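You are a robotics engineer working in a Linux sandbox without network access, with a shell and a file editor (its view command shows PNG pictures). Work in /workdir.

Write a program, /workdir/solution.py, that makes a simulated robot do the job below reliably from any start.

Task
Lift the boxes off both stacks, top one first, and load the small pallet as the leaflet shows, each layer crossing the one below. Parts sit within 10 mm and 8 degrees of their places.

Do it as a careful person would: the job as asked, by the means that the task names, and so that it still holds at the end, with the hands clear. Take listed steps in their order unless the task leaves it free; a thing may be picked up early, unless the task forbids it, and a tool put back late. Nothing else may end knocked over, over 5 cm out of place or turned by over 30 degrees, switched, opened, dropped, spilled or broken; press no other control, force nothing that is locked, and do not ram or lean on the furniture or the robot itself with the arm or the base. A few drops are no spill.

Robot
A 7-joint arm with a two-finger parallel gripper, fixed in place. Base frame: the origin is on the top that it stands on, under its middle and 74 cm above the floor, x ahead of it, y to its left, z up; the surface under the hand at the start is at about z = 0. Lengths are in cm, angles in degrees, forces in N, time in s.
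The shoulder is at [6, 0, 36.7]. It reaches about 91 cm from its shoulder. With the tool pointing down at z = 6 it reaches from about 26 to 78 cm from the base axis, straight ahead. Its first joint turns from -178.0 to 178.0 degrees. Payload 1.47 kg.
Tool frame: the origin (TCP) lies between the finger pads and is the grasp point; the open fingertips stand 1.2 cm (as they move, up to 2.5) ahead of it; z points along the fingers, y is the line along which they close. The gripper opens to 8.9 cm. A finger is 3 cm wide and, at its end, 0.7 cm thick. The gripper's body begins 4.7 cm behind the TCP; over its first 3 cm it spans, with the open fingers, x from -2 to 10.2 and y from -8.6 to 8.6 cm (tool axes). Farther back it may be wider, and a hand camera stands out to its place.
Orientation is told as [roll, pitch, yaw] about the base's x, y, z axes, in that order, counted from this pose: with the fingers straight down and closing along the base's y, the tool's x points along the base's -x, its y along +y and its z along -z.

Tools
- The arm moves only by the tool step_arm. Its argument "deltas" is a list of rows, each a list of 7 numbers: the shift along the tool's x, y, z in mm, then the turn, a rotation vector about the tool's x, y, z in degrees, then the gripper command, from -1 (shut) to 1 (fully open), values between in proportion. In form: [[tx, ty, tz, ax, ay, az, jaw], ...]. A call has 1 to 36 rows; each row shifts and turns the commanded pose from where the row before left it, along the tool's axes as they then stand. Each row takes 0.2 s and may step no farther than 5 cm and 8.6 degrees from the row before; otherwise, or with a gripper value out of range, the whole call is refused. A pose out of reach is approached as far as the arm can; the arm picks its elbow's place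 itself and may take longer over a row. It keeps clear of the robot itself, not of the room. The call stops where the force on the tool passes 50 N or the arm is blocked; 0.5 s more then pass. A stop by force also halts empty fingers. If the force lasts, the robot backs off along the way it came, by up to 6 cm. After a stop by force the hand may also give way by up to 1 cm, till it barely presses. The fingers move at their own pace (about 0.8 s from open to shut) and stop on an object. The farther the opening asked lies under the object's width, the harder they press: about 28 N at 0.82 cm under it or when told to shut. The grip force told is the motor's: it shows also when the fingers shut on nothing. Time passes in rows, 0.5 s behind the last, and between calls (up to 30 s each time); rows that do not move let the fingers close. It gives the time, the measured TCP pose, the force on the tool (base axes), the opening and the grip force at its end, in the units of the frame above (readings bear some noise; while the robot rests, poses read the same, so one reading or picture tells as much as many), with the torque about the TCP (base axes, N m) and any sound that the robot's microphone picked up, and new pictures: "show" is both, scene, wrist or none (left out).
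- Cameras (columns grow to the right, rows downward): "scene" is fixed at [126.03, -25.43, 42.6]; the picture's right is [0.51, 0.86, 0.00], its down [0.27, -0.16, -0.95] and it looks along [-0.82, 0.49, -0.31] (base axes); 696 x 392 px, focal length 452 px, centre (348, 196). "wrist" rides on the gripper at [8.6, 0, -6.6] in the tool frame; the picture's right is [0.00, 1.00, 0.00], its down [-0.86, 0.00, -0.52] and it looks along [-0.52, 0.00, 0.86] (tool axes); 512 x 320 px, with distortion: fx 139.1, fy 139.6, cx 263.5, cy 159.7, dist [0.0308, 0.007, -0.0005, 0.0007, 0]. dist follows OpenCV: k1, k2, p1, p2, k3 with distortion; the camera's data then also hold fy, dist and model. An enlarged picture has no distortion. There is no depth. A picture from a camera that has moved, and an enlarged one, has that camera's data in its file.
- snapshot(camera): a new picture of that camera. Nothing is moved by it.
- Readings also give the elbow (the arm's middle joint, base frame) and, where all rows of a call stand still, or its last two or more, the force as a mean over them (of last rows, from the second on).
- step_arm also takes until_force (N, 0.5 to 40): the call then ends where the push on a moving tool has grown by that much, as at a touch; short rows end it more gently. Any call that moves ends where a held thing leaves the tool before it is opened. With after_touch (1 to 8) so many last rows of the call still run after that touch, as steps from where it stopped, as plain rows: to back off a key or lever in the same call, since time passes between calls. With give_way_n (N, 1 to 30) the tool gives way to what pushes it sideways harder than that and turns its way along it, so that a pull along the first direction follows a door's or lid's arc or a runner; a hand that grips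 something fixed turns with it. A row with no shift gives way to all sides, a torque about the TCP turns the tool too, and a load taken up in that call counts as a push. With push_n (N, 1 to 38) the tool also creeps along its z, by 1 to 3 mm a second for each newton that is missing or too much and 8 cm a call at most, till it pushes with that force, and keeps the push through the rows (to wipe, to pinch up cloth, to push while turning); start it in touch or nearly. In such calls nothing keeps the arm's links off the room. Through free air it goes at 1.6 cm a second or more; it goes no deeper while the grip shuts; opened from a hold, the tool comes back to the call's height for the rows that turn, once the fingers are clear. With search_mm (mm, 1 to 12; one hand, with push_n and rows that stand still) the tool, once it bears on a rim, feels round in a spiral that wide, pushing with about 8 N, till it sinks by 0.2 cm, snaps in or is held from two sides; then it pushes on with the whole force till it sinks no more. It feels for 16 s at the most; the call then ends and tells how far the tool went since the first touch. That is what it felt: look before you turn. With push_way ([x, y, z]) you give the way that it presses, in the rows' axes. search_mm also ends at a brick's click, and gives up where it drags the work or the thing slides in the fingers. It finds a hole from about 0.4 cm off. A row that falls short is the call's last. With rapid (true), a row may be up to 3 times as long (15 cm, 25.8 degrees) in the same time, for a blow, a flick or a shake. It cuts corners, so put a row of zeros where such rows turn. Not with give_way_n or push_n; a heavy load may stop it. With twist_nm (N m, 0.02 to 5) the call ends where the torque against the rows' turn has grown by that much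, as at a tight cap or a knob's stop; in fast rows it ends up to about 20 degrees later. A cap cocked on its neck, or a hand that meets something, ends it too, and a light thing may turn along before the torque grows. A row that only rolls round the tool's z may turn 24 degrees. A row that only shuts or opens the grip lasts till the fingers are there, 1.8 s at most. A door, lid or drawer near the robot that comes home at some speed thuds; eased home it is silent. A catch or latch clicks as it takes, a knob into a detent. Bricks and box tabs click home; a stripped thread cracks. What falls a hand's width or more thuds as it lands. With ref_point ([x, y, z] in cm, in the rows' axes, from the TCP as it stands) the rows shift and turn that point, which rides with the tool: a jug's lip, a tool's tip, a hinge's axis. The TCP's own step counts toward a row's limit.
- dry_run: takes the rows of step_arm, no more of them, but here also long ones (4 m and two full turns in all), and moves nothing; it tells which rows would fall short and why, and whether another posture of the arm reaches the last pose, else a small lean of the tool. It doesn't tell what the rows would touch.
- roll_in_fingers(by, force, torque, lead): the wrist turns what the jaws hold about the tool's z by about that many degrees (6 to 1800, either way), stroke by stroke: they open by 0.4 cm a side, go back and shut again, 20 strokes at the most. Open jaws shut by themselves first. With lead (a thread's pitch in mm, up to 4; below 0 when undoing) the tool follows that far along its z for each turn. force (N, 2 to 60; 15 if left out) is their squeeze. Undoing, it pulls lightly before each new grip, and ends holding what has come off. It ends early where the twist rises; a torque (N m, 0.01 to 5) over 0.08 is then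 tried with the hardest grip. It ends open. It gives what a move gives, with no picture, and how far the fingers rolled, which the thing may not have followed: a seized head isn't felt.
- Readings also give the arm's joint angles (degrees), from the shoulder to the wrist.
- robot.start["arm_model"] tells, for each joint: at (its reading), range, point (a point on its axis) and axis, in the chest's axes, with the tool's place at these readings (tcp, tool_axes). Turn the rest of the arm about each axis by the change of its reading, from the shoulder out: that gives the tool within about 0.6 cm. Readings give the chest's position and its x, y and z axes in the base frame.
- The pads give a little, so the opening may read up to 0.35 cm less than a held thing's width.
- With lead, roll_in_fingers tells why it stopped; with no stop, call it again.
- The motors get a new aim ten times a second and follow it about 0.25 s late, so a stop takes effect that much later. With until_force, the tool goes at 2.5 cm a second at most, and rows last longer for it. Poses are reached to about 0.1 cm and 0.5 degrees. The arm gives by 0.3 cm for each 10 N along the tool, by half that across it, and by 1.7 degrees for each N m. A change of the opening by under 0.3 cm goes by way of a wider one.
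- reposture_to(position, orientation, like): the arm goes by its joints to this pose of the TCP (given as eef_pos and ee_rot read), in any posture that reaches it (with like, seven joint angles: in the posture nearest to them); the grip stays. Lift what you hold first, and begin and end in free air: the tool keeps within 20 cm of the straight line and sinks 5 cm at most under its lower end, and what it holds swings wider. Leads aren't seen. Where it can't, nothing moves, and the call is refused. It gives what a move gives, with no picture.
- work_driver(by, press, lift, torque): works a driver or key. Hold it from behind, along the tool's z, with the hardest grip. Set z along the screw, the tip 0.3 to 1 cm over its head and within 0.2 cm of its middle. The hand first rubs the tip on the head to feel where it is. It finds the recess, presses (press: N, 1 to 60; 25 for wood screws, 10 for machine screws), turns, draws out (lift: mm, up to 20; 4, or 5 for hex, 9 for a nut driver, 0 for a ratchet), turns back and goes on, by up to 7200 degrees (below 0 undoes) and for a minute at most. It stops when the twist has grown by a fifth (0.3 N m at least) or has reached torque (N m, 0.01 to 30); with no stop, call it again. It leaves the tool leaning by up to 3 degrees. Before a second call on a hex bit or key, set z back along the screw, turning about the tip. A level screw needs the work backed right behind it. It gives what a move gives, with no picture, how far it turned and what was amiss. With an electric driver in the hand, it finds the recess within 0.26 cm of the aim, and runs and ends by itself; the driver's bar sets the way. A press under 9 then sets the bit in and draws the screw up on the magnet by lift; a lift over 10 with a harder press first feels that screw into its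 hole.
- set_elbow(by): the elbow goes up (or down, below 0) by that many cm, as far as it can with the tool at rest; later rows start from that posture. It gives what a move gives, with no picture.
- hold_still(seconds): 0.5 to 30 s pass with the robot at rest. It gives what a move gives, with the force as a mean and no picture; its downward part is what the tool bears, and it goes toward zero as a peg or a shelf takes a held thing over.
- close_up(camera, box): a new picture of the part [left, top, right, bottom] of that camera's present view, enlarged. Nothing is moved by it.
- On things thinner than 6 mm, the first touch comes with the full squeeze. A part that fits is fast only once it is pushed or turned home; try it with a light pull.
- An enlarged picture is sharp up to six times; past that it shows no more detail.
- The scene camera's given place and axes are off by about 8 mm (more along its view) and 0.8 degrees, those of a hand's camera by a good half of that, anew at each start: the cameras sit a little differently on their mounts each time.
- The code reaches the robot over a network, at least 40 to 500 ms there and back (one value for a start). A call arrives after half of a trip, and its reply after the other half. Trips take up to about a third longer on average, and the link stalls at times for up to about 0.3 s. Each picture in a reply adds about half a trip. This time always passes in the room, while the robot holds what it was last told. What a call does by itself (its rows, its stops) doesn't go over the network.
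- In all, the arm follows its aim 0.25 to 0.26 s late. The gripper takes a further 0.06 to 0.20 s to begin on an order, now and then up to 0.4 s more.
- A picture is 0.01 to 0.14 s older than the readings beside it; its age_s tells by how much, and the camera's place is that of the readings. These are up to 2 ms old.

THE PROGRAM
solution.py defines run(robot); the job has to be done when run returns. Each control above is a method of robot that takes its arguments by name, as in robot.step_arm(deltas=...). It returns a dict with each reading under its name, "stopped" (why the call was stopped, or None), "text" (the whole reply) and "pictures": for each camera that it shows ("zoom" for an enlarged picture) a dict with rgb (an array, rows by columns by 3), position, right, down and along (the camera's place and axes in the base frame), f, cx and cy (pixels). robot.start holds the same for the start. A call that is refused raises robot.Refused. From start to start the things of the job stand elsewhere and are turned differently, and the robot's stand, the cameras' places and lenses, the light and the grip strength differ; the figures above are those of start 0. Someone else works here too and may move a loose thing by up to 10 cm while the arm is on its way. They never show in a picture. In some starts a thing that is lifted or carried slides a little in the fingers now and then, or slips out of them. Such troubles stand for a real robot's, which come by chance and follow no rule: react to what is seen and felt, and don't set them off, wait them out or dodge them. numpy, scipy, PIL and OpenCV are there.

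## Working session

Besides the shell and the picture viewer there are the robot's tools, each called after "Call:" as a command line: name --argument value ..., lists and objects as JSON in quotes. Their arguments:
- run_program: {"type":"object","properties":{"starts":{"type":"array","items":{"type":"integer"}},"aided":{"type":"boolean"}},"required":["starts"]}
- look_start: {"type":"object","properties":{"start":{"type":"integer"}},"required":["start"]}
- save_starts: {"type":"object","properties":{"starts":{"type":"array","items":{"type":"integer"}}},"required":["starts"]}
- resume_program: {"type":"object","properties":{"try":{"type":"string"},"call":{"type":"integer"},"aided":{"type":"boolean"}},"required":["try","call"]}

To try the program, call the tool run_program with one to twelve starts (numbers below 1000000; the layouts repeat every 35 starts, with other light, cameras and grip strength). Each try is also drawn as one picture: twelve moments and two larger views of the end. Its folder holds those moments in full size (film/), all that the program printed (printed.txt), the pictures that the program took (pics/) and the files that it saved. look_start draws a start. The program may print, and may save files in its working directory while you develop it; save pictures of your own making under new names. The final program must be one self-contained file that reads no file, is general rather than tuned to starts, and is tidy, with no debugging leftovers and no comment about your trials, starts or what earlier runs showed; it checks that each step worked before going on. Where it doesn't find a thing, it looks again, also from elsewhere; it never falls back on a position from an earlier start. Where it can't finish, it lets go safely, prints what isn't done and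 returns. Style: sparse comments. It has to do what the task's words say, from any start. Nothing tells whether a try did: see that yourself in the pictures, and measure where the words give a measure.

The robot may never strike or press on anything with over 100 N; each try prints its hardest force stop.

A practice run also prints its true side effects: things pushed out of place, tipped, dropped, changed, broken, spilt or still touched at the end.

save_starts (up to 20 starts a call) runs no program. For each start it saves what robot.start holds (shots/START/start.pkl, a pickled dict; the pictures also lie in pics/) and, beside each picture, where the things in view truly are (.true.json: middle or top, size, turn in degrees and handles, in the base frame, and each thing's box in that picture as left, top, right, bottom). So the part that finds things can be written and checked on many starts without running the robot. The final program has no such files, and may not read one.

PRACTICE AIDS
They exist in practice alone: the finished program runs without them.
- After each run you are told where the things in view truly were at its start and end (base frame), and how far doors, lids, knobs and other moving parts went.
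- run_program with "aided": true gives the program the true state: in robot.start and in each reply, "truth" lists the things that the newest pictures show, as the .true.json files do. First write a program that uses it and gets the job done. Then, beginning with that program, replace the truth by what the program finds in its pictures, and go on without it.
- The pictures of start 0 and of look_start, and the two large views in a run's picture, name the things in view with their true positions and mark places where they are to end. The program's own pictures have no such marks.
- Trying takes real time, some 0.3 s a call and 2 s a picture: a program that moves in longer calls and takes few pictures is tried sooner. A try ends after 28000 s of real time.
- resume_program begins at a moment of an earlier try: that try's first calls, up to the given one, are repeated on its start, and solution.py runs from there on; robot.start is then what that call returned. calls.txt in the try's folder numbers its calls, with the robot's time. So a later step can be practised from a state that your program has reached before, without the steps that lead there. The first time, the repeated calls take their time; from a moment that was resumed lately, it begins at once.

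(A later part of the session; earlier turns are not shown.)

```bash
cd /workdir/dev; wc -l p*.py x_dev.py mock.py; cat b.sh; cat p1_geo.py
```

```text
  298 p1_geo.py
  139 p2_arm.py
  300 p3_view.py
  216 p4_eye.py
  246 p5_plan.py
  271 p6_job.py
  105 x_dev.py
  104 mock.py
 1679 total
#!/bin/sh
python3 /workdir/dev/build.py p1_geo p2_arm p3_view p4_eye p5_plan p6_job "$@" && python3 -c "import ast;ast.parse(open('/workdir/solution.py').read())"
"""Loads the small pallet as its leaflet shows: the wide box, then three crossed pinwheels.

Lengths are in cm, angles in degrees, poses are 4 x 4 matrices in the base frame.
"""
import functools
import itertools

import cv2
import numpy as np
from scipy import ndimage, optimize
from scipy.spatial.transform import Rotation

CARTON = (13.0, 5.6, 4.8)
SIZES = {'pallet': (20.0, 20.0, 3.1), 'leaflet': (42.0, 30.5, 0.4), 'wide': (19.0, 19.0, 5.0),
         'brown': CARTON, 'white': CARTON, 'green': CARTON}
LID, FLANK = (12.7, 5.5, 4.7), (18.7, 4.8, 5.0)   # a carton's top and the wide box's side, less their round edges
WEIGHTS = {'brown': 3.6, 'white': 2.3, 'green': 1.0}
LAYERS = {'brown': -1, 'white': 1, 'green': -1}   # from the bottom up, with the way that each pinwheel turns
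ORDER = ['wide', *LAYERS]
GAP = 0.5                                         # between the cartons of a layer
OPEN = 8.9
FAR = 79                                          # from the shoulder; beyond it the arm has to lie low
SHOULDER = np.array([6.0, 0.0, 36.7])
DOWN = np.diag([-1.0, 1.0, -1.0, 1.0])


class Trouble(Exception):
    """A step did not work out."""


# ---------------------------------------------------------------- geometry

def shift(x=0.0, y=0.0, z=0.0):
    pose = np.eye(4)
    pose[:3, 3] = x, y, z
    return pose


def turn(axis, angle):
    i, j = {'x': (1, 2), 'y': (2, 0), 'z': (0, 1)}[axis]
    c, s = np.cos(np.radians(angle)), np.sin(np.radians(angle))
    pose = np.eye(4)
    pose[[i, i, j, j], [i, j, i, j]] = c, -s, s, c
    return pose


def nudge(six):
    """Poses from shifts and rotation vectors."""
    pose = np.tile(np.eye(4), (*six.shape[:-1], 1, 1))
    pose[..., :3, 3], pose[..., :3, :3] = six[..., :3], Rotation.from_rotvec(six[..., 3:], degrees=True).as_matrix()
    return pose


inv = np.linalg.inv
# The turns that bring each side of a box up: top, bottom, flanks, ends.
SIDES = np.array([turn('x', angle) for angle in (0, 180, 90, -90)] + [turn('y', angle) for angle in (90, -90)])


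def apply(pose, points):
    return points @ np.swapaxes(pose[..., :3, :3], -1, -2) + pose[..., None, :3, 3]


def yaw_of(pose):
    return np.degrees(np.arctan2(pose[1, 0], pose[0, 0]))


def tilt_of(pose):
    return np.degrees(np.arccos(np.clip(pose[2, 2], -1, 1)))


def bearing(point):
    return np.degrees(np.arctan2(point[1] - SHOULDER[1], point[0] - SHOULDER[0]))


def wrap(angle, period=360):
    return (angle + period / 2) % period - period / 2


def either_way(*values):
    return [0] + [sign * value for value in values for sign in (1, -1)]


def radius(points):
    return np.linalg.norm((points - SHOULDER)[..., :2], axis=-1)


def raised(pose, height):
    """The pose, lifted to that height if it lies lower."""
    return shift(z=max(0.0, height - pose[2, 3])) @ pose


def difference(a, b):
    """Shift (base axes) and rotation vector (axes of a) from poses a to poses b."""
    spin = Rotation.from_matrix(np.swapaxes(a[..., :3, :3], -1, -2) @ b[..., :3, :3])
    return b[..., :3, 3] - a[..., :3, 3], spin.as_rotvec(degrees=True)


def steps_needed(a, b, step, swing):
    way, spin = difference(a, b)
    return max(np.linalg.norm(way, axis=-1).max() / step, np.linalg.norm(spin, axis=-1).max() / swing)


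def between(a, b, share):
    way, spin = difference(a, b)
    pose = a.copy()
    pose[..., :3, 3] += way * share
    pose[..., :3, :3] = a[..., :3, :3] @ Rotation.from_rotvec(spin * share, degrees=True).as_matrix()
    return pose


def line(*stops, count=5):
    return np.array([between(a, b, share) for a, b in zip(stops, stops[1:]) for share in np.linspace(0, 1, count)])


class Block:
    def __init__(self, kind, pose, size=None, end_seen=0):
        self.kind, self.pose, self.end_seen = kind, pose, end_seen
        self.half = np.array(SIZES[kind] if size is None else size) / 2

    @property
    def centre(self):
        return self.pose[:3, 3]

    @property
    def top(self):
        return self.centre[2] + np.abs(self.pose[2, :3]) @ self.half

    @property
    def tumbled(self):
        return tilt_of(self.pose) > 35

    def distance(self, points):
        out = np.abs((points - self.centre) @ self.pose[:3, :3]) - self.half
        return np.linalg.norm(np.maximum(out, 0), axis=-1) + np.minimum(out.max(-1), 0)

    def hides(self, eye, points):
        """Which of the points have this block between them and the eye."""
        start = (eye - self.centre) @ self.pose[:3, :3]
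        rays = (points - eye) @ self.pose[:3, :3] + 1e-9
        a, b = (-self.half - start) / rays, (self.half - start) / rays
        return np.maximum(np.minimum(a, b).max(-1), 0) < np.minimum(np.maximum(a, b).min(-1), 0.99)

    def skin(self, counts=(5, 3, 2)):
        grid = itertools.product(*(np.linspace(-1, 1, n) for n in counts))
        return np.array(list(grid)) * self.half


# ---------------------------------------------------------------- the robot's shape

STAND = [Block('plate', shift(0.2, 3.8, 5), (29.4, 35.2, 10)),
         Block('post', shift(-10, 16, 50), (8, 8, 100))]
TRUNK = Block('trunk', shift(6, 0, 27), (13, 13, 34))


def tip_ahead(opening):
    """How far the fingertips stand ahead of the TCP; they swing on 5.5 cm links."""
    return np.sqrt(5.5 ** 2 - (opening / 2 - 0.9) ** 2) - 3.0


def hand_spheres(opening):
    """Rows of x, y, z and radius in the tool frame."""
    h, t, shut = opening / 2, tip_ahead(opening), OPEN - opening
    finger = [(1.15, h + .33, t - .33, .33), (1.15, h + .33, t - 1.8, .33), (1.15, h + .33, t - 3.3, .33),
              (.55, h + .65, t - 1.4, .62), (.55, h + .65, t - 2.9, .62), (.7, h + .7, t - 4.3, .8),
              (.4, h + 2.5, t - 6.1, 1.0), (.2, 7.85 - .36 * shut, -6.5 + .42 * shut, .8)]
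    fingers = [(sx * x, sy * y, z, r) for x, y, z, r in finger for sx in (-1, 1) for sy in (-1, 1)]
    body = [(0, y, -6.6, 2.2) for y in (-4.2, 0, 4.2)] + [(x, y, -10.3, 2.9) for x in (-1.1, 1.1) for y in (-3, 3)]
    camera = [(9.2, 0, -7.6, 2.4), (6, 0, -10.5, 1.5)]
    wrist = [(0, -4.6, -14.8, 2.8), (0, 0, -15, 4.8), (0, 0, -19, 5.2), (0, 0, -23, 5), (0, 0, -27, 5)]
    return np.array(fingers + body + camera + wrist)


PADS, BEHIND_PADS, HOUSING = slice(24), slice(24, None), slice(32, None)   # parts of those rows
CAMERA = np.array([[8.6, 0, -6.6]])


class Room:
    """What the arm has to keep clear of: the things of the job, and all that stays where it is."""

    def __init__(self):
        self.things, self.fixtures = [], list(STAND)
        self.table = Block('table', np.eye(4), (400, 400, 400))
        self.bare = np.zeros((0, 3))   # where its top was seen, a point to each square cm

    def of_kind(self, kind):
        return [thing for thing in self.things if thing.kind == kind]

    def blocks(self, *but):
        return self.fixtures + [thing for thing in self.things if thing not in but]

    def beneath(self, box):
        """The boxes under this one that are still to be loaded."""
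        return [thing for thing in self.things if thing.kind in ORDER[ORDER.index(box.kind) + 1:]
                and box.distance(np.append(thing.centre[:2], box.centre[2])) < 0]

    def covered(self, thing):
        above = apply(thing.pose, thing.skin((5, 3, 1)) * (0.8, 0.7, 0) + (0, 0, thing.half[2] + 1.5))
        return not thing.tumbled and (self.distance(above, [thing]) < 0).any()

    def open_places(self, near):
        """A few places where the table has room for a carton and the hand."""
        ring = [shift(SHOULDER[0]) @ turn('z', bearing(near) + angle) @ shift(reach, 0, 2.4) @ turn('z', 90)
                for angle in either_way(*range(6, 80, 6)) for reach in (62, 54, 46)]
        return [place for place in ring if min(block.distance(place[:3, 3]) for block in self.blocks()) > 11
                and (np.linalg.norm((self.bare - place[:3, 3])[:, :2], axis=1) < 8).sum() > 185][:4]

    def skyline(self):
        return max([10.0] + [thing.top for thing in self.things])

    def distance(self, points, but=()):
        gap = points[..., 2].copy()
        for block in self.blocks(*but):
            near = np.linalg.norm(points - block.centre, axis=-1) < np.linalg.norm(block.half) + 12
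            gap[near] = np.minimum(gap[near], block.distance(points[near]))
        return gap

    def clearance(self, poses, spheres, but=()):
        """The least gap for each pose of the spheres."""
        points = apply(poses, spheres[:, :3])
        return (np.minimum(self.distance(points, but), TRUNK.distance(points)) - spheres[:, 3]).min(-1)


class Kinematics:
    """The arm's model; every method works on many postures at once."""
    REACH, WRIST_OFFSET, WRIST_BEHIND = 64.88, 7.6, 24.7

    def __init__(self, start):
        model, chest = start['arm_model'], np.array([0, 0, SHOULDER[2]])
        self.at, self.limits = np.array(model['at']), np.array(model['range'])
        self.points = np.array(model['point']) + chest
        self.axes = np.array(model['axis']) / np.linalg.norm(model['axis'], axis=1)[:, None]
        self.tool = shift(*(model['tcp'] + chest))
        self.tool[:3, :3] = Rotation.from_matrix(np.transpose(model['tool_axes'])).as_matrix()

    def forward(self, q):
        chain, points, axes = np.tile(np.eye(4), (len(q), 1, 1)), [], []
        for point, axis, angle in zip(self.points, self.axes, np.radians(q - self.at).T):
            points.append(chain[:, :3, :3] @ point + chain[:, :3, 3])
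            axes.append(chain[:, :3, :3] @ axis)
            k, angle = np.cross(np.eye(3), axis), angle[:, None, None]
            chain[:, :3, :3] = chain[:, :3, :3] @ (np.eye(3) + np.sin(angle) * k + (1 - np.cos(angle)) * k @ k)
            chain[:, :3, 3] = points[-1] - chain[:, :3, :3] @ point
        return chain @ self.tool, np.stack(points, 1), np.stack(axes, 1)

    def approach(self, q, goal, rounds, like=None):
        """Least-motion steps toward the goal, as the arm itself takes them. Gives postures and misses."""
        for _ in range(rounds):
            tool, points, axes = self.forward(q)
            way, spin = difference(tool, goal)
            error = np.hstack([way / 30, np.radians(np.einsum('nij,nj->ni', tool[:, :3, :3], spin))])
            cols = np.concatenate([np.cross(axes, tool[:, None, :3, 3] - points) / 30, axes], 2)
            rows = cols.transpose(0, 2, 1)
            drift = np.zeros_like(q) if like is None else 0.2 * np.radians(like - q)
            wanted = error[..., None] - rows @ drift[..., None]
            step = np.degrees(drift + (cols @ np.linalg.solve(rows @ cols + 3e-4 * np.eye(6), wanted))[..., 0])
            q = q + step / np.maximum(1, np.abs(step).max(1, keepdims=True) / 20)
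            q = np.clip(q, self.limits[:, 0], self.limits[:, 1])
        return q, 30 * np.linalg.norm(error, axis=1)

    def solve(self, goals, seeds):
        q, _ = self.approach(seeds, goals, 30, like=seeds)
        return self.approach(q, goals, 12)

    def follow(self, q, stops):
        """Postures along straight moves through stops (candidates x stops x 4 x 4), and the worst miss."""
        trail, worst, here = [q], np.zeros(len(q)), self.forward(q)[0]
        for stop in np.swapaxes(stops, 0, 1):
            count = int(steps_needed(here, stop, 3, 8)) + 1
            for i in range(count):
                q, miss = self.approach(q, between(here, stop, (i + 1) / count), 4)
                trail.append(q)
                worst = np.maximum(worst, miss)
            here = stop
        return np.stack(trail, 1), worst

    def spare_reach(self, goals):
        """By how much the outstretched arm would overshoot these poses."""
        local = apply(inv(goals), SHOULDER[None])[..., 0, :]
        across = np.hypot(local[..., 0], local[..., 1]) - self.WRIST_OFFSET
        return self.REACH - np.hypot(across, local[..., 2] + self.WRIST_BEHIND)

    def ease(self, trail, room, spheres=None, but=()):
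        """The least room, in cm, that the links have along each trail; 5 degrees from a stop count as 1."""
        q = trail.reshape(-1, 7)
        tool, points, axes = self.forward(q)
        elbow, wrist = points[:, 3], points[:, 4]
        upper = np.stack([SHOULDER + (elbow - SHOULDER) * s for s in (0.35, 0.7, 1)], 1)
        fore = np.stack([wrist - axes[:, 4] * back for back in (0, 7, 14, 21, 28)], 1)
        bulge = fore[:, :3] - 4.5 * axes[:, None, 5]
        hand = hand_spheres(OPEN)[HOUSING][:9]
        hand_points = apply(tool, hand[:, :3])
        to_links = np.linalg.norm(hand_points[:, :, None] - np.hstack([upper, fore[:, 1:]])[:, None], axis=-1)
        gaps = [room.distance(upper).min(1) - 7, room.distance(fore).min(1) - 4.8, room.distance(bulge).min(1) - 4,
                TRUNK.distance(fore[:, :3]).min(1) - 5, (to_links.min(2) - hand[:, 3]).min(1) - 5.5,
                np.minimum(q - self.limits[:, 0], self.limits[:, 1] - q).min(1) / 5 - 1]
        if spheres is not None:
            gaps.append(room.clearance(tool, spheres, but))
        return np.min(gaps, axis=0).reshape(trail.shape[:2]).min(1)
```

```bash
cd /workdir/dev; cat p2_arm.py p5_plan.py
```

```text
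# ---------------------------------------------------------------- moving

class Arm:
    def __init__(self, robot, room):
        self.robot, self.room = robot, room
        self.model = Kinematics(robot.start)
        self.reading = robot.start
        self.aim, self.jaw = self.pose, OPEN

    @property
    def pose(self):
        pose = shift(*self.reading['eef_pos'])
        pose[:3, :3] = Rotation.from_euler('xyz', self.reading['ee_rot'], degrees=True).as_matrix()
        return pose @ DOWN

    @property
    def joints(self):
        return np.array([self.reading['joint angles']], float)

    @property
    def opening(self):
        return self.reading['opening']

    def rows(self, poses, jaws):
        rows = []
        for here, there, jaw in zip([self.aim] + poses, poses, jaws):
            way, spin = difference(here, there)
            rows.append([float(v) for v in (*(10 * way @ here[:3, :3]), *spin, 2 * jaw / OPEN - 1)])
        return rows

    def play(self, poses, jaws=None, **options):
        """One row for each pose. Tells whether all of them ran."""
        jaws = [self.jaw] * len(poses) if jaws is None else jaws
        for i in range(0, len(poses), 36):
            part, openings = poses[i:i + 36], jaws[i:i + 36]
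            self.reading = self.robot.step_arm(deltas=self.rows(part, openings), **options)
            self.aim, self.jaw = part[-1], openings[-1]
            if self.reading['stopped'] or steps_needed(self.pose, self.aim, 1, 3) > 1:
                self.aim = self.pose
                return False
        return True

    def spaced(self, stops, step):
        """Poses through the stops, at most a step apart, that start and end gently."""
        stops = [self.aim, *stops]
        marks = np.cumsum([0] + [steps_needed(a, b, step, min(7, 3 * step)) + 1e-6 for a, b in zip(stops, stops[1:])])
        poses = []
        for a, b, begin, end in zip(stops, stops[1:], marks, marks[1:]):
            ticks = [begin]
            while ticks[-1] < end:
                ticks.append(ticks[-1] + min(1, 0.35 + 0.5 * min(ticks[-1], marks[-1] - ticks[-1])))
            poses += [between(a, b, (tick - begin) / (ticks[-1] - begin)) for tick in ticks[1:]]
        return poses

    def move(self, *stops, step=3.5, **options):
        return self.play(self.spaced(stops, step), **options)

    def go(self, *stops, **options):
        if not self.move(*stops, **options):
            raise Trouble(f"a move ended short ({self.reading['stopped'] or 'out of reach'})")

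    def settle(self, goal):
        """Takes out what is left between the goal and the measured pose."""
        if 1 < steps_needed(self.pose, goal, 0.12, 0.5) < 6:
            self.play([goal @ inv(self.pose) @ self.aim] * 2)

    def grip(self, opening):
        self.play([self.aim], [opening])

    def holds(self, width):
        return self.jaw == 0 and width - 0.6 < self.opening < width + 2.2

    def at_height(self, pose, height):
        """The pose lifted to that height, and drawn in or out as far as the arm's reach asks."""
        pose, outward = raised(pose, height), turn('z', bearing(pose[:3, 3]))[:3, 0]
        for _ in range(15):
            spare = self.model.spare_reach(pose)
            pose = shift(*(outward * (int(spare > 44) - int(spare < 1)))) @ pose
        return pose

    def rise(self, height):
        if self.aim[2, 3] < height - 0.5:
            self.go(self.at_height(self.aim, height))

    def seeds(self, goal, sideways=False):
        """First guesses of the posture, elbow up."""
        heading = bearing(apply(goal, np.array([[0, 0, -self.model.WRIST_BEHIND]]))[0])
        wrists = itertools.product((-100, 0, 100), (-90, 90)) if sideways else [(0, wrap(heading - yaw_of(goal)))]
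        return np.array([[heading - j3 / 2, 15, j3, 105, j5, 70, j7] for j5, j7 in wrists for j3 in (0, -50, 50)])

    def options(self, routes, sideways=False):
        """Ways for the arm to follow the routes: which route each is for, and its trail of postures."""
        seeds = [self.seeds(route[0], sideways) for route in routes]
        which = np.repeat(np.arange(len(routes)), len(seeds[0]))
        routes = np.array(routes)[which]
        q, miss = self.model.solve(routes[:, 0], np.vstack(seeds))
        fits = miss < 0.1
        if not fits.any():
            return which[:0], np.zeros((0, 1, 7))
        trail, miss = self.model.follow(q[fits], routes[fits])
        return which[fits][miss < 0.15], trail[miss < 0.15]

    def way_is_clear(self, *postures):
        """Out of a tight spot, and into one, the gaps may be as small as they are there."""
        trail = np.vstack([np.linspace(a, b, 20) for a, b in zip(postures, postures[1:])])
        gaps = self.model.ease(trail[:, None], self.room, hand_spheres(OPEN)[BEHIND_PADS])
        gone = np.cumsum(np.abs(np.diff(trail, axis=0, prepend=trail[:1])).max(1))
        return (gaps > np.minimum(1, np.minimum(gaps[0] + gone / 20, gaps[-1] + (gone[-1] - gone) / 20) - 0.5)).all()

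    def swing(self, q, depth=2):
        """Goes by the joints to that posture, if need be in stages. Tells whether the arm got there."""
        goal = self.model.forward(q[None])[0][0]
        angles = Rotation.from_matrix((goal @ DOWN)[:3, :3]).as_euler('xyz', degrees=True)
        try:
            self.reading = self.robot.reposture_to(position=goal[:3, 3].tolist(), orientation=angles.tolist(),
                                                   like=q.tolist())
        except self.robot.Refused:
            return depth > 0 and self.swing((self.joints[0] + q) / 2, depth - 1) and self.swing(q, depth - 1)
        self.aim = self.pose if self.reading['stopped'] else goal
        if self.reading['stopped']:
            raise Trouble(f"a change of posture ended short ({self.reading['stopped']})")
        return True

    def travel(self, q):
        """Takes the empty hand over everything to that posture. Tells whether there was a clear way."""
        goal = self.model.forward(q[None])[0]
        for detour, extra in itertools.product((False, True), (4, 10, 18, 26)):
            height = self.room.skyline() + extra
            here = self.model.approach(self.joints, self.at_height(self.aim, height)[None], 15)[0][0]
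            there = self.model.approach(q[None], self.at_height(goal[0], height)[None], 15)[0][0]
            stages = [np.array([(here[0] + there[0]) / 2, -5, 0, 85, 0, 60, here[6] / 2 + there[6] / 2])] * detour + [there]
            if not self.way_is_clear(self.joints[0], here, *stages, q):
                continue
            self.rise(height)
            if all(self.swing(stage) for stage in stages):
                return steps_needed(self.aim, goal[0], 0.3, 1) < 1 or self.move(goal[0])
        return False


# ---------------------------------------------------------------- planning

class WideMove:
    """One way to take the wide box by an edge and to lay it down, far edge first.

    The box's frame is turned so that the hand comes along its x.
    """
    FACE = shift(-7) @ turn('z', 90) @ turn('x', -90)
    CREEP = 0.25   # the far edge slides on while the near one comes down

    def __init__(self, source, hold, place, tilt):
        self.source, self.hold, self.place, self.tilt = source, hold, place, tilt

    @property
    def depth(self):
        return 9.5 + apply(self.hold, np.array([[x, 0, tip_ahead(5)] for x in (-1.5, 1.5)]))[:, 0].max()

    @property
    def take(self):
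        return self.source @ self.hold

    @property
    def before(self):
        return self.take @ shift(z=-self.depth - 3)

    @property
    def land(self):
        return self.tipped(self.tilt) @ self.hold

    def tipped(self, angle):
        return self.place @ shift(9.5 - self.CREEP, 0, -2.5) @ turn('y', angle) @ shift(-9.5, 0, 2.5)

    def opened(self, pose, opening, before=5):
        """The pose that leaves the lower fingertip where it is while the hand opens."""
        return pose @ shift(0, np.sign(self.hold[2, 1]) * (opening - before) / 2, tip_ahead(before) - tip_ahead(opening))

    def lowering(self, pose):
        """The near edge goes down its arc on the lower finger, which then draws out."""
        height = self.depth * np.sin(np.radians(self.tilt)) + 0.9
        angles = np.linspace(self.tilt, np.degrees(np.arcsin(height / 19)), 5)
        arc = np.vstack([apply(self.tipped(angle), np.array([[-9.5, 0, -2.5]])) for angle in angles])
        stops = [shift(*(point - arc[0])) @ pose for point in arc[1:]]
        return stops + [shift(*(-(self.depth + 1.5) * self.place[:3, 0])) @ stops[-1]]

    @property
    def route(self):
        *_, low, out = self.lowering(self.opened(self.land, OPEN))
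        return [raised(self.before, 28), self.before, self.take, raised(self.take, 25),
                shift(z=12) @ self.land, self.land, low, out, raised(out, 22)]


def best_first(arm, choices, but, spheres=None, sideways=False):
    """Of (merit, route, label), those that the arm can follow: their labels and first postures, the best first."""
    if not choices:
        return []
    which, trails = arm.options([route for _, route, _ in choices], sideways)
    ease = arm.model.ease(trails, arm.room, spheres, but)
    merit = np.array([choices[i][0] for i in which]) + np.minimum(ease, 4) - np.abs(np.diff(trails, axis=1)).sum((1, 2)) / 400
    return [(choices[which[i]][2], trails[i, 0]) for i in np.argsort(-merit) if ease[i] > 0.5]


def plan_wide(arm, room, box, place):
    hand, choices = hand_spheres(OPEN), []
    for side, skew, roll in itertools.product(range(0, 360, 90), (0, -20, 20, -38, 38), (-90, 90)):
        source = box.pose @ turn('z', side)
        depths = np.arange(2.6 - 1.5 * abs(np.sin(np.radians(skew))), 1.3, -0.1)
        holds = np.array([shift(depth - 9.5) @ turn('z', skew) @ shift(-tip_ahead(5)) @ turn('y', 90) @ turn('z', roll)
                          for depth in depths])
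        lower_tip = np.array([[x, -np.sign(roll) * 3.2, tip_ahead(5), 0] for x in (-1.5, 0, 1.5)])
        fits = np.minimum(room.clearance(source @ holds, lower_tip, [box]) + 0.3,
                          room.clearance(source @ holds, hand[BEHIND_PADS])) > 0.7
        if not fits.any():
            continue
        depth, hold = depths[fits][0], holds[fits][0]
        laden = np.vstack([hand[BEHIND_PADS], np.pad(apply(inv(hold), box.skin((5, 5, 2))), ((0, 0), (0, 1)))])
        for heading, tilt in itertools.product(range(0, 360, 90), (24, 33, 42)):
            move = WideMove(source, hold, place @ turn('z', heading), tilt)
            route = move.route
            if arm.model.spare_reach(np.array(route)).min() < 0.5:
                continue
            gap = min(room.clearance(line(*route[:2]), hand).min(),
                      room.clearance(line(*route[1:4]), hand[BEHIND_PADS], [box]).min(),
                      room.clearance(line(*route[3:6], count=7), laden, [box, *room.of_kind('pallet')]).min(),
                      room.clearance(line(*route[5:]), hand[BEHIND_PADS], [box]).min())
            if gap > 0.5:
                choices.append((2 * min(gap, 2) + 2 * depth - abs(skew) / 30 - tilt / 15, route, move))
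    return best_first(arm, sorted(choices, key=lambda choice: -choice[0])[:60], [box], sideways=True)


def plan_push(arm, room, box, pushes):
    """Ways to slide the box with the flanks of the fingers.

    A push is told by its merit, the place where the upper edge is to end (x leads into the box) and its length.
    """
    opening = OPEN if box.kind == 'wide' else 3.5
    hand, choices = hand_spheres(opening), []
    for (merit, edge, length), lean, flip in itertools.product(pushes, (0, 20, 40, 52, 60), (0, 180)):
        end = edge @ turn('y', lean) @ shift(-1.5, 0, tip_ahead(opening) - 3.4 + lean / 28) @ turn('z', flip) @ DOWN
        start = shift(*(-(length + 1 - lean / 120) * edge[:3, 0])) @ end
        route = [arm.at_height(start, room.skyline() + 4), shift(z=4) @ start, start, end]
        gap = min(room.clearance(line(*route), hand, [box]).min(), room.clearance(line(*route[:3]), hand[BEHIND_PADS]).min())
        if gap > 0.6 and arm.model.spare_reach(np.array(route)).min() > 0.3:
            choices.append((merit + min(gap, 2) - lean / 20, route, (opening, *route[1:])))
    return best_first(arm, choices, [box], hand[HOUSING])


def plan_centring(arm, room, box, place):
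    """The wide box is pushed on the side that sticks out most."""
    pushes = []
    for side in range(0, 360, 90):
        frame = place @ turn('z', side)
        seen = inv(frame) @ box.pose
        excess = 4.8 * abs(np.sin(np.radians(wrap(yaw_of(seen), 90)))) - seen[0, 3]
        pushes += [(10 * excess, frame @ shift(-9.5, seen[1, 3], 2.5), excess)] * int(excess > 0.25)
    return plan_push(arm, room, box, pushes)


def plan_freeing(arm, room, box, places):
    """A carton on the table that the hand can't take is slid to where it can."""
    home, pushes = box.pose, []
    body = np.pad(box.skin((9, 5, 1)), ((0, 0), (0, 1)))
    for side, length in itertools.product(range(4), (5, 9, 14)):
        frame = home @ turn('z', 90 * side) @ shift(length)
        box.pose = frame @ turn('z', -90 * side)
        gaps = room.clearance(line(home, box.pose, count=9), body, [box])
        if gaps.min() > min(gaps[0] - 0.2, 0.5) and room.table.distance(box.centre) < -8 and plan_carton(arm, room, box, places):
            pushes.append((-length / 2, frame @ shift(-box.half[side % 2], 0, 2.4), length))
    box.pose = home
    return plan_push(arm, room, box, pushes)


def slots(pallet, kind):
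    corner = shift(LAYERS[kind] * (5.6 + GAP) / 2, (13 + GAP) / 2, 4.15 + 4.8 * ORDER.index(kind))
    return [pallet.pose @ turn('z', angle) @ corner for angle in range(0, 360, 90)]


def misfit(box, place):
    """Up to 1 counts as well placed."""
    angle = wrap(yaw_of(box.pose) - yaw_of(place), 90 if box.kind == 'wide' else 180)
    return max(np.linalg.norm(box.centre - place[:3, 3]) / 0.45, abs(angle) / 3.5, tilt_of(box.pose) / 6)


class Grip:
    """A way to take a carton from above, with one of its sides up: off its middle, pitched along it, rolled across it."""

    def __init__(self, side, offset, flip, pitch, roll):
        self.frame, self.offset, self.roll, self.hand = inv(side), offset, roll, np.sign(roll) or 1
        self.length, self.breadth, self.height = np.abs(side[:3, :3]) @ CARTON
        self.lean = turn('y', pitch) @ turn('z', flip) @ DOWN
        deepest, slope = 4.2 - 1.5 * np.sin(np.radians(abs(pitch))), np.radians(abs(roll))
        self.overlap = min(3.2, deepest * np.cos(slope) - self.breadth * np.sin(slope))
        weak = max(0, 2.4 - self.overlap)
        self.cost = abs(offset) * (0.5 + 2 * weak) + (pitch / 25) ** 2 + abs(pitch) / 30 + abs(roll) / 3 + 3 * weak
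        self.take, self.hold = self.pose(roll), self.pose(0)
        self.lifted = shift(*(self.frame[:3, 1:3] @ (-roll / 16, 2.5))) @ self.take

    def width(self, roll):
        return (self.breadth + self.overlap * np.sin(np.radians(abs(roll)))) / np.cos(np.radians(roll))

    def pose(self, roll):
        """The tool in the carton's frame. A carton taken aslant swings flat about its upper edge."""
        width = self.width(roll)
        return (self.frame @ shift(self.offset, self.hand * self.breadth / 2, self.height / 2) @ turn('x', roll)
                @ shift(0, -self.hand * width / 2, -self.overlap) @ self.lean @ shift(z=-tip_ahead(width)))

    def held(self, opening):
        rolls = np.linspace(0, abs(self.roll), 9)
        return self.pose(self.hand * np.interp(opening + 0.05, self.width(rolls), rolls))

    def suits(self, box):
        """It has to bear the carton's torque, and the camera has to see an upright carton's top."""
        return (self.overlap > 0.55 and abs(self.offset) < min(5.4 * self.overlap / WEIGHTS[box.kind], self.length / 2 - 1.5)
                and (box.tumbled or apply(self.hold, CAMERA)[0, 2] > 4.4))


@functools.cache
def grips_for(side, across):
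    return [Grip(turn('z', across) @ SIDES[side], *way) for way in itertools.product(
        either_way(1.8, 3, 4.5), (0, 180), either_way(15, 30, 45), either_way(8, 14, 19, 23, 26, 29, 32))]


def carry_height(room, box, start, end):
    """How high the middle of the carton has to pass over what lies along its way."""
    way = np.array([(*point, z) for point in np.linspace(start[:2, 3], end[:2, 3], 16) for z in range(2, 28, 4)])
    near = [block.top for block in room.blocks(box) if block.top < 35 and block.distance(way).min() < 9]
    return max(near + [start[2, 3] - 2.4, end[2, 3] - 2.4]) + (9.5 if box.tumbled else 4.9)


def plan_carton(arm, room, box, places):
    """Ways to bring the carton to one of the places, the best first: the grip, the place and the first posture."""
    if not places:
        return []
    sides = np.flatnonzero(SIDES[:, 2, :3] @ box.pose[2, :3] > 0.55) if box.tumbled else [0]
    grips = [grip for side in sides for across in (0, 90)[:1 + (side > 3)] for grip in grips_for(side, across) if grip.suits(box)]
    takes, holds = box.pose @ np.array([grip.take for grip in grips]), np.array([grip.hold for grip in grips])
    hand, fingers = hand_spheres(OPEN), hand_spheres(8.0)[PADS]

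    def strain(poses, backs):
        but = [box] + [thing for thing in room.things if thing.top < poses[0, 2, 3] - 1 and not box.tumbled]
        gap = np.min([np.minimum(room.clearance(poses @ shift(z=-back), fingers, but) + 0.4,
                                 room.clearance(poses @ shift(z=-back), hand[BEHIND_PADS], [box] * (poses is not takes)))
                      for back in backs], 0)
        spare = arm.model.spare_reach(poses)
        return np.where((gap > 0.6) & (spare > 0.3) & (poses[:, 2, 2] < -0.4),
                        3 * np.maximum(0, 1.5 - gap) + np.maximum(0, 2 - spare) + np.maximum(0, spare - 42), np.inf)

    ends = [place @ turn('z', end) for place in places for end in (0, 180)]
    twists = [abs(wrap(yaw_of(end) - bearing(end[:3, 3]) - yaw_of(box.pose) + bearing(box.centre))) for end in ends]
    inboard = takes[:, :3, 0] @ turn('z', bearing(box.centre))[:3, 0] < -0.5
    costs = np.array([strain(end @ holds, [0]) + twist / 120 + (radius(box.centre) > FAR) * radius(end[:3, 3]) / 4
                      for end, twist in zip(ends, twists)])
    costs += strain(takes, [0, 4, 8]) + inboard + [grip.cost for grip in grips]
    costs[costs > np.sort(costs, axis=0)[1]] = np.inf
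    order = np.argsort(costs, axis=None)[:min(np.isfinite(costs).sum(), 400)]
    found = []
    for first in range(0, len(order), 25):
        batch, routes = list(zip(*np.unravel_index(order[first:first + 25], costs.shape))), []
        if found and found[0][0] < costs[batch[0]] + 0.5:
            break
        for e, g in batch:
            take, put, height = takes[g], ends[e] @ holds[g], carry_height(room, box, box.pose, ends[e])
            routes.append([arm.at_height(take @ shift(z=-8.5), room.skyline() + 4), take @ shift(z=-8.5), take,
                           arm.at_height(take, take[2, 3] + height - box.centre[2]),
                           shift(z=height - ends[e][2, 3]) @ put, put, put @ shift(z=-8)])
        which, trails = arm.options(routes)
        for i, trail, ease in zip(which, trails, arm.model.ease(trails, room, hand[HOUSING], [box])):
            e, g = batch[i]
            if ease > 0.3:
                cost = costs[e, g] + 2 * max(0, 2.5 - ease) + np.abs(trail[:, [2, 6]]).max(0).sum() / 300
                found.append((cost, (grips[g], ends[e]), trail[0]))
        found.sort(key=lambda entry: entry[0])
    return [entry[1:] for entry in found]


def plan_setting_down(arm, room, box):
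    """Ways to set a carton on the open table: upright, or else on end, which is half way there, or else as it lies."""
    places, side = room.open_places(box.centre), SIDES[(SIDES[:, 2, :3] @ box.pose[2, :3]).argmax()]
    for rest in (SIDES[0], SIDES[4], side)[:3 if box.tumbled else 1]:
        rise = shift(z=np.abs(rest[2, :3]) @ box.half - box.half[2])
        plans = plan_carton(arm, room, box, [place @ rise @ turn('z', angle) @ rest
                                             for place in places for angle in range(0, 360 if box.tumbled else 90, 90)])
        if plans:
            return plans
    return []
```

```bash
cd /workdir/dev; cat p3_view.py
```

```text
# ---------------------------------------------------------------- pictures

# Logarithms of red and of blue over green, and how far they spread.
TINTS = {'table': (-0.30, 0.19, 0.085), 'pallet': (0.07, -0.17, 0.11), 'wide': (0.07, -0.31, 0.11),
         'leaflet': (0.0, -0.05, 0.11), 'brown': (0.23, -0.40, 0.13), 'white': (0.0, -0.03, 0.11),
         'green': (-0.57, -0.35, 0.22)}
ANY = np.eye(6)   # the ways in which a thing may be off
FLAT, PITCHED, ROLLED = ANY[[0, 1, 5]], ANY[[0, 2, 4]], ANY[[1, 2, 3]]


def tint_of(colours):
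    logs = np.log(colours + 4)
    return logs[..., ::2] - logs[..., 1:2]


def plane(xs, ys, height):
    x, y = np.meshgrid(xs, ys)
    return np.stack([x, y, np.full(x.shape, float(height))], -1)


def mean_of_seen(values, unseen):
    return (np.nansum(values, 0) + 0.01 * unseen) / (np.isfinite(values).sum(0) + 0.01)


def rim(block, spacing=1.0):
    """Points along the edges of the upper face: their outward normals, their tangents and the side they are on.

    Where an end face is turned to the camera, its two flanks stand in for the faint edge above it.
    """
    def along(half):
        return np.linspace(0.6 - half, half - 0.6, int(2 * half / spacing) + 1)

    a, b, c = block.half
    boards = [(x, 1.6) for x in np.linspace(-8.4, 8.4, 5)] if block.kind == 'pallet' else [(0, a)]
    rows = []
    for (middle, half), sign in itertools.product(boards, (-1, 1)):
        rows += [(middle + x, sign * b, c, 0, sign, 0, 1, 0, 0, sign + 2) for x in along(half)]
        if sign == block.end_seen:
            rows += [(sign * a, y * b, z, 0, y, 0, 0, 0, 1, sign + 1) for z in along(c)[1:] for y in (-1, 1)]
        else:
            rows += [(middle + sign * half, y, c, sign, 0, 0, 0, 1, 0, sign + 1) for y in along(b)]
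    return np.split(np.array(rows), (3, 6, 9), axis=1)


def frame_of(block):
    """Points along all twelve edges, each with the normals of the two faces that meet there."""
    rows = []
    for (along, first, second), a, b in itertools.product([np.roll(np.eye(3), i, 0) for i in range(3)], (-1, 1), (-1, 1)):
        shares = np.linspace(-1, 1, 2 * int(along @ block.half / 1.2) + 3)[1::2]
        rows += [((share * along + a * first + b * second) * block.half, a * first, b * second) for share in shares]
    return np.swapaxes(rows, 0, 1)


def contrast(a, b):
    return np.linalg.norm(a - b, axis=-1) / (np.linalg.norm(a, axis=-1) + 20)


class Camera:
    """What is learnt about the hand's camera: how it sits on its mount, and its colour cast."""

    def __init__(self):
        self.mount, self.cast = np.eye(4), np.zeros(2)

    def balance(self, image):
        """Takes the cast from the blue table top."""
        tints = tint_of(image[image[..., 2] > 50])
        blue = tints[tints[:, 1] - tints[:, 0] > 0.28]
        if len(blue) > 2000:
            self.cast = np.median(blue, 0) - TINTS['table'][:2]

    def likeness(self, colours, kind):
        """Near white, colours may be washed out."""
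        *tint, spread = TINTS[kind]
        seen, glare = tint_of(colours) - self.cast, np.clip(colours.max(-1, keepdims=True) / 40 - 4.4, 0, 1)
        off = np.min([np.linalg.norm(seen * (1 + boost * glare) - tint, axis=-1) for boost in (0, 0.4, 0.9)], 0) / spread
        lit = np.clip(colours[..., 1] / (40 if kind in ('white', 'leaflet') else 15) - 1, 0, 1)
        return lit / (1 + off ** 4 / 4)


class View:
    """A picture of the hand's camera. What the hand hides, or what lies outside, is not a number."""

    def __init__(self, picture, camera, tool, opening):
        self.camera, self.f = camera, picture['f']
        self.image = cv2.GaussianBlur(np.asarray(picture['rgb'], np.float32), (0, 0), 0.6)
        self.middle = np.array([picture['cx'], picture['cy']])
        self.nominal = shift(*picture['position'])
        self.nominal[:3, :3] = np.transpose([picture[axis] for axis in ('right', 'down', 'along')])
        rays = plane(*(np.arange(n) - c for n, c in zip(self.image.shape[1::-1], self.middle)), self.f)
        hand = [(shift(0, 0, -9), (4.6, 14, 9))]
        for side in (-1, 1) if opening > 7.5 else ():
            hand += [(shift(0, side * (opening / 2 + 0.7), tip_ahead(opening) - 2.5), (3.4, 1.8, 5.6)),
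                     (shift(0, side * (opening / 2 + 2.6), -4.6), (3, 4.4, 5))]
        for pose, size in hand:
            self.image[Block('hand', inv(self.pose) @ tool @ pose, size).hides(np.zeros(3), rays)] = np.nan

    @property
    def pose(self):
        return self.nominal @ self.camera.mount

    def pixels(self, points):
        local = (points - self.pose[:3, 3]) @ self.pose[:3, :3]
        return self.f * local[..., :2] / np.maximum(local[..., 2:], 1e-3) + self.middle

    def colours(self, points):
        pixels = np.clip(self.pixels(points), -9, 9999).astype(np.float32)
        return cv2.remap(self.image, pixels, None, cv2.INTER_LINEAR, borderValue=(np.nan,) * 3)

    def hidden(self, points, blocks):
        return np.any([block.hides(self.pose[:3, 3], points) for block in [TRUNK, *blocks]], 0)

    def likeness(self, points, kind, blocks):
        return np.where(self.hidden(points, blocks), np.nan, self.camera.likeness(self.colours(points), kind))

    def blueness(self, points, blocks):
        """Only the table is blue, and it stays so in the shade."""
        return np.where(self.hidden(points, blocks), np.nan, tint_of(self.colours(points))[..., 1] - self.camera.cast[1])

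    def rim(self, block, poses, spacing):
        """The wide box is plain all over: of a side that is turned to the camera, the lower edge shows best."""
        points, normals, tangents, _ = rim(block, spacing)
        if block.kind == 'wide' and block.half[0] == block.half[1]:
            shown = ((apply(inv(poses), self.pose[None, :3, 3]) - points) * normals).sum(-1, keepdims=True) > 0
            points = points - shown * block.half * (0, 0, 2)
        return points, normals, tangents

    def marks(self, block, poses, margin, spacing=1.0):
        """For each pose and each point of the rim: is the right colour inside and another outside?"""
        points, normals, _ = self.rim(block, poses, spacing)
        inner, outer = (self.colours(apply(poses, points + way * margin * normals)) for way in (-1, 1))
        return self.camera.likeness(inner, block.kind) * np.minimum(contrast(inner, outer) / 0.16, 1)

    def novelty(self, points, kind, room):
        """Colour counts for less where a known thing of much the same colour lies behind it."""
        beyond = 5 * points - 4 * self.pose[:3, 3]
        alike = [block for block in room if np.linalg.norm(np.subtract(TINTS.get(block.kind, 9), TINTS[kind])) < 0.2]
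        return 1 - 0.45 * self.hidden(beyond, alike)

    def outline(self, block, poses, margin, others):
        """How well the block's outline shows at each of the poses."""
        points, first, second = frame_of(block)
        rays = apply(inv(poses), self.pose[None, :3, 3]) - points
        deep, inner, outer = (apply(poses, points + out * (first + second)) for out in (-1.2, -margin, margin))
        marks = self.camera.likeness(np.array([self.colours(deep), self.colours(inner)]), block.kind).mean(0)
        marks *= np.minimum(contrast(self.colours(inner), self.colours(outer)) / 0.25, 1) * self.novelty(inner, block.kind, others)
        marks[np.isnan(marks) | (margin < 0.4 and self.hidden(outer, others))] = 0.5
        return np.average(marks, 1, ((rays * first).sum(-1) * (rays * second).sum(-1) < 0) + 1e-9)

    def printing(self, box, others):
        """What speaks for a carton lying this way up: plain lids, and sides with letters and a band at the foot."""
        merit = 0
        for side in SIDES:
            face = Block(box.kind, box.pose @ inv(side), np.abs(side[:3, :3]) @ box.half * 2)
            points = apply(face.pose, plane(*(np.arange(0.2 - half, half, 0.2) for half in face.half[:2]), face.half[2]))
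            ray = self.pose[:3, 3] - points.mean((0, 1))
            colours = np.where(self.hidden(points, others)[..., None], np.nan, self.colours(points))
            weight = np.clip(ray @ face.pose[:3, 2] / np.linalg.norm(ray) - 0.25, 0, 0.4) * np.isfinite(colours).mean()
            if weight < 0.05:
                continue
            foreign = contrast(np.nanmedian(colours, (0, 1)), colours)
            grain = np.nanmean(contrast(colours[5:-5, 5:-7], colours[5:-5, 7:-5]))
            heights = (points - box.centre) @ box.pose[:3, 2]
            foot, head = (np.nanmean(np.append(foreign[np.abs(heights - z) < 0.25], 0)) for z in (-1.75, 1.75))
            merit += weight * (np.tanh(grain / 0.03 - 1.5) * (1 - 2 * abs(side[2, 2])) + np.tanh((foot - head) / 0.15))
        return merit

    def edges(self, block, reach, others):
        """Where the rim is seen: its points, their pixels, and the weighted directions across it."""
        points, normals, tangents = self.rim(block, block.pose, 0.5)
        steps = np.arange(-reach - 0.3, reach + 0.31, 0.04)
        across = apply(block.pose, points[:, None] + steps[:, None] * normals[:, None])
        colours = self.colours(across)
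        seen = np.isfinite(colours[..., 0]).cumprod(1).sum(1)
        usable = (seen > len(steps) / 2 + 3) & ~self.hidden(across[:, 0], others)
        colours = np.nan_to_num(np.take_along_axis(colours, np.minimum(np.arange(len(steps)), seen[:, None] - 1)[..., None], 1))
        own = colours[:, :5].mean(1, keepdims=True)
        slope = np.linalg.norm(ndimage.gaussian_filter1d(colours, 1.5, axis=1, order=1, mode='nearest'), axis=-1)
        slope /= np.linalg.norm(own, axis=-1) + 20
        foreign = np.linalg.norm(colours - own, axis=-1) / (np.linalg.norm(colours, axis=-1) + 20)
        passed = np.pad(np.maximum.accumulate(foreign, 1), ((0, 0), (5, 0)))[:, :-5]
        peaks = (slope == ndimage.maximum_filter1d(slope, 5, axis=1)) & (np.abs(steps) < reach)
        best = np.arange(len(points)), (peaks * np.sqrt(slope) * np.exp(-passed / 0.15 - (steps / reach) ** 2 / 2)).argmax(1)
        weights = usable * peaks[best] * np.minimum(slope[best] / 0.012, 1) * self.camera.likeness(own[:, 0], block.kind)
        along = self.pixels(apply(block.pose, points + 0.1 * tangents)) - self.pixels(apply(block.pose, points))
        along /= np.linalg.norm(along, axis=1, keepdims=True) + 1e-9
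        keep = weights > 0.1
        return points[keep], self.pixels(across[best])[keep], (along[:, ::-1] * (1, -1) * weights[:, None])[keep]


def match(block, poses, views, margin, spacing=1.0):
    """How well the block's upper face shows at each of the poses."""
    marks = mean_of_seen([view.marks(block, poses, margin, spacing) for view in views], 0.3)
    by_side = np.array([marks[:, rim(block, spacing)[3][:, 0] == side].mean(1) for side in range(4)])
    return (2 * marks.mean(1) + by_side.mean(0) + by_side.min(0)) / 4


def support(block, views, others):
    """The share of its rim that shows where it should; what no view can see counts half."""
    points = apply(block.pose, rim(block)[0])
    marks = np.array([np.where(view.hidden(points, others), np.nan, view.marks(block, block.pose[None], 0.3)[0])
                      for view in views])
    return mean_of_seen(marks, 0.5).mean()


def adjust(blocks, seen, ways=FLAT, camera=None):
    """Moves the blocks, and the camera on its mount if one is given, till their rims lie on the edges seen."""
    poses, mount = [block.pose for block in blocks], camera and camera.mount

    def misses(change):
        for block, pose, own in zip(blocks, poses, change.reshape(-1, len(ways))):
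            block.pose = pose @ nudge(own @ ways)
        if camera:
            camera.mount = mount @ nudge(change[-6:])
        return np.concatenate([((view.pixels(apply(block.pose, points)) - pixels) * square).sum(1)
                               for view, block, points, pixels, square in seen] + [0.3 * change])

    pixels_per_cm = np.mean([view.f / np.linalg.norm(view.pose[:3, 3] - block.centre) for view, block, *_ in seen])
    start = np.zeros(len(ways) * len(blocks) + 6 * bool(camera))
    misses(optimize.least_squares(misses, start, loss='cauchy', f_scale=max(0.1 * pixels_per_cm, 0.5), max_nfev=25).x)


def refine(block, views, others, ways):
    for reach in (0.5, 0.35, 0.3):
        adjust([block], [(view, block, *view.edges(block, reach, others)) for view in views], ways)
    return support(block, views, others)


def locate(block, views, others, spans=(1.5, 1.5, 8), ways=FLAT):
    """Looks for the block about its pose and moves it there. Tells how well it shows."""
    tries = np.array(list(itertools.product(*(np.linspace(-span, span, 11) for span in spans))))
    scores = match(block, block.pose @ nudge(tries @ ways), views, 0.3, block.half[1] / 4)
    near = (np.abs(tries - tries[scores.argmax()]) <= 0.5 * np.array(spans)).all(1)
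    block.pose = block.pose @ nudge(np.average(tries, 0, near * np.exp((scores - scores.max()) / 0.02)) @ ways)
    return refine(block, views, others, ways)


def best_of(fits):
    return max(fits, key=lambda fit: fit[0])


def scan(shape, views, others, allowed):
    """Things like the shape, at its height and slant but anywhere on the table, each with how well it shows."""
    step = 1.5 if shape.kind == 'leaflet' else 0.5
    face = apply(shape.pose, shape.half[None] * (0, 0, 1))[0]
    grid = plane(np.arange(-45, 100, step), np.arange(-90, 90, step), face[2])
    share = mean_of_seen([view.likeness(grid, shape.kind, others) for view in views], 0.3)
    share = ndimage.uniform_filter(share, int(1.3 * shape.half[1] / step))
    spots, share = grid[allowed(grid)], share[allowed(grid)]
    spots = spots[share > np.clip(share.max(initial=0) - 0.3, 0.4, 0.55)]
    if not len(spots):
        return []
    poses, upright = nudge(np.pad(spots, ((0, 0), (0, 3)))), shift(*-face) @ shape.pose
    turns = [turn('z', yaw) @ upright for yaw in range(0, 360 if tilt_of(upright) > 1 else 180, 4)]
    scores = np.array([match(shape, poses @ turned, views, 0.9 * step, shape.half[1] / 2.5) for turned in turns])
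    best, found = scores.max(0), []
    while best.max() > 0.45 and len(found) < 6:
        i = best.argmax()
        block = Block(shape.kind, poses[i] @ turns[scores[:, i].argmax()], 2 * shape.half)
        best[block.distance(spots) < 0.1 + 2 * step] = 0
        ways = np.array([np.kron(np.eye(2), upright[:3, :3].T) @ way for way in FLAT])
        found.append((locate(block, views, others, (2 * step, 2 * step, 4), ways), block))
    return sorted(found, key=lambda entry: -entry[0])


def hunt(box, views, room, point, span):
    """Looks about the point for a box that may lie any way up. Gives how well it shows, and its likeliest pose."""
    def merit(poses, margin):
        gap = room.distance(apply(poses, frame_of(box)[0]), [box]).min(1)
        sunk = np.maximum(0, 2 - room.distance(apply(poses, box.skin((3, 1, 1)) * (0.6, 0, 0)), [box]).min(1))
        slant = np.sqrt(np.abs(1 - np.square(poses[:, 2, :3]).max(1)))
        return (np.mean([view.outline(box, poses, margin, others) for view in views], 0)
                - 0.04 * np.minimum(np.abs(gap), 3) - 0.1 * sunk - 0.3 * np.minimum(slant, 0.15))

    def climb(poses, margin):
        for spread in np.repeat((1, 0.6, 0.3), 3):
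            steps = random.normal(size=(40, 6)) * (0.5, 0.5, 0.5, 8, 4, 4) * margin * spread
            steps[0] = 0
            tries = np.array(poses)[:, None] @ nudge(steps)
            merits = merit(tries.reshape(-1, 4, 4), margin).reshape(len(poses), -1)
            poses = tries[np.arange(len(poses)), merits.argmax(1)]
        return sorted(zip(merits.max(1), poses), key=lambda fit: -fit[0])

    random, others, steps = np.random.default_rng(len(views)), room.blocks(box), np.arange(-span, span + 1)
    grid = np.array([plane(point[0] + steps, point[1] + steps, z) for z in np.arange(2.5, room.skyline() + 8)])
    share = mean_of_seen([[view.likeness(layer, box.kind, others) * view.novelty(layer, box.kind, others) for layer in grid]
                          for view in views], 0.3)
    share = ndimage.uniform_filter(share, 3) * (room.distance(grid, [box]) > 1.6) * (room.table.distance(grid) < 0)
    if share.max() < 0.35:
        return 0, box
    count, chance = 500 * span + 5000, share.ravel() ** 8
    spots = random.choice(grid.reshape(-1, 3), count, p=chance / chance.sum())
    leans = random.normal(size=(count, 6)) * (0.3, 0.3, 0.3, 25, 20, 0) * random.integers(2, size=(count, 1))
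    poses = nudge(np.hstack([spots, np.outer(random.uniform(0, 360, count), (0, 0, 1))])) @ nudge(leans) @ random.choice(SIDES, count)
    fits = climb(poses[np.argsort(-merit(poses, 1.1))[:60]], 1.0)
    fits = climb([pose @ turn('x', roll) for _, pose in fits[:6] for roll in range(0, 90, 15)], 0.5)
    fits = climb([pose @ turn('x', roll) for _, pose in fits[:3] for roll in (0, 90)], 0.3)
    return max(((score, Block(box.kind, pose @ side)) for score, pose in fits for side in SIDES[:2]),
               key=lambda fit: fit[0] + 0.02 * fit[1].pose[2, 2] + 0.2 * np.mean([view.printing(fit[1], others) for view in views]))
```

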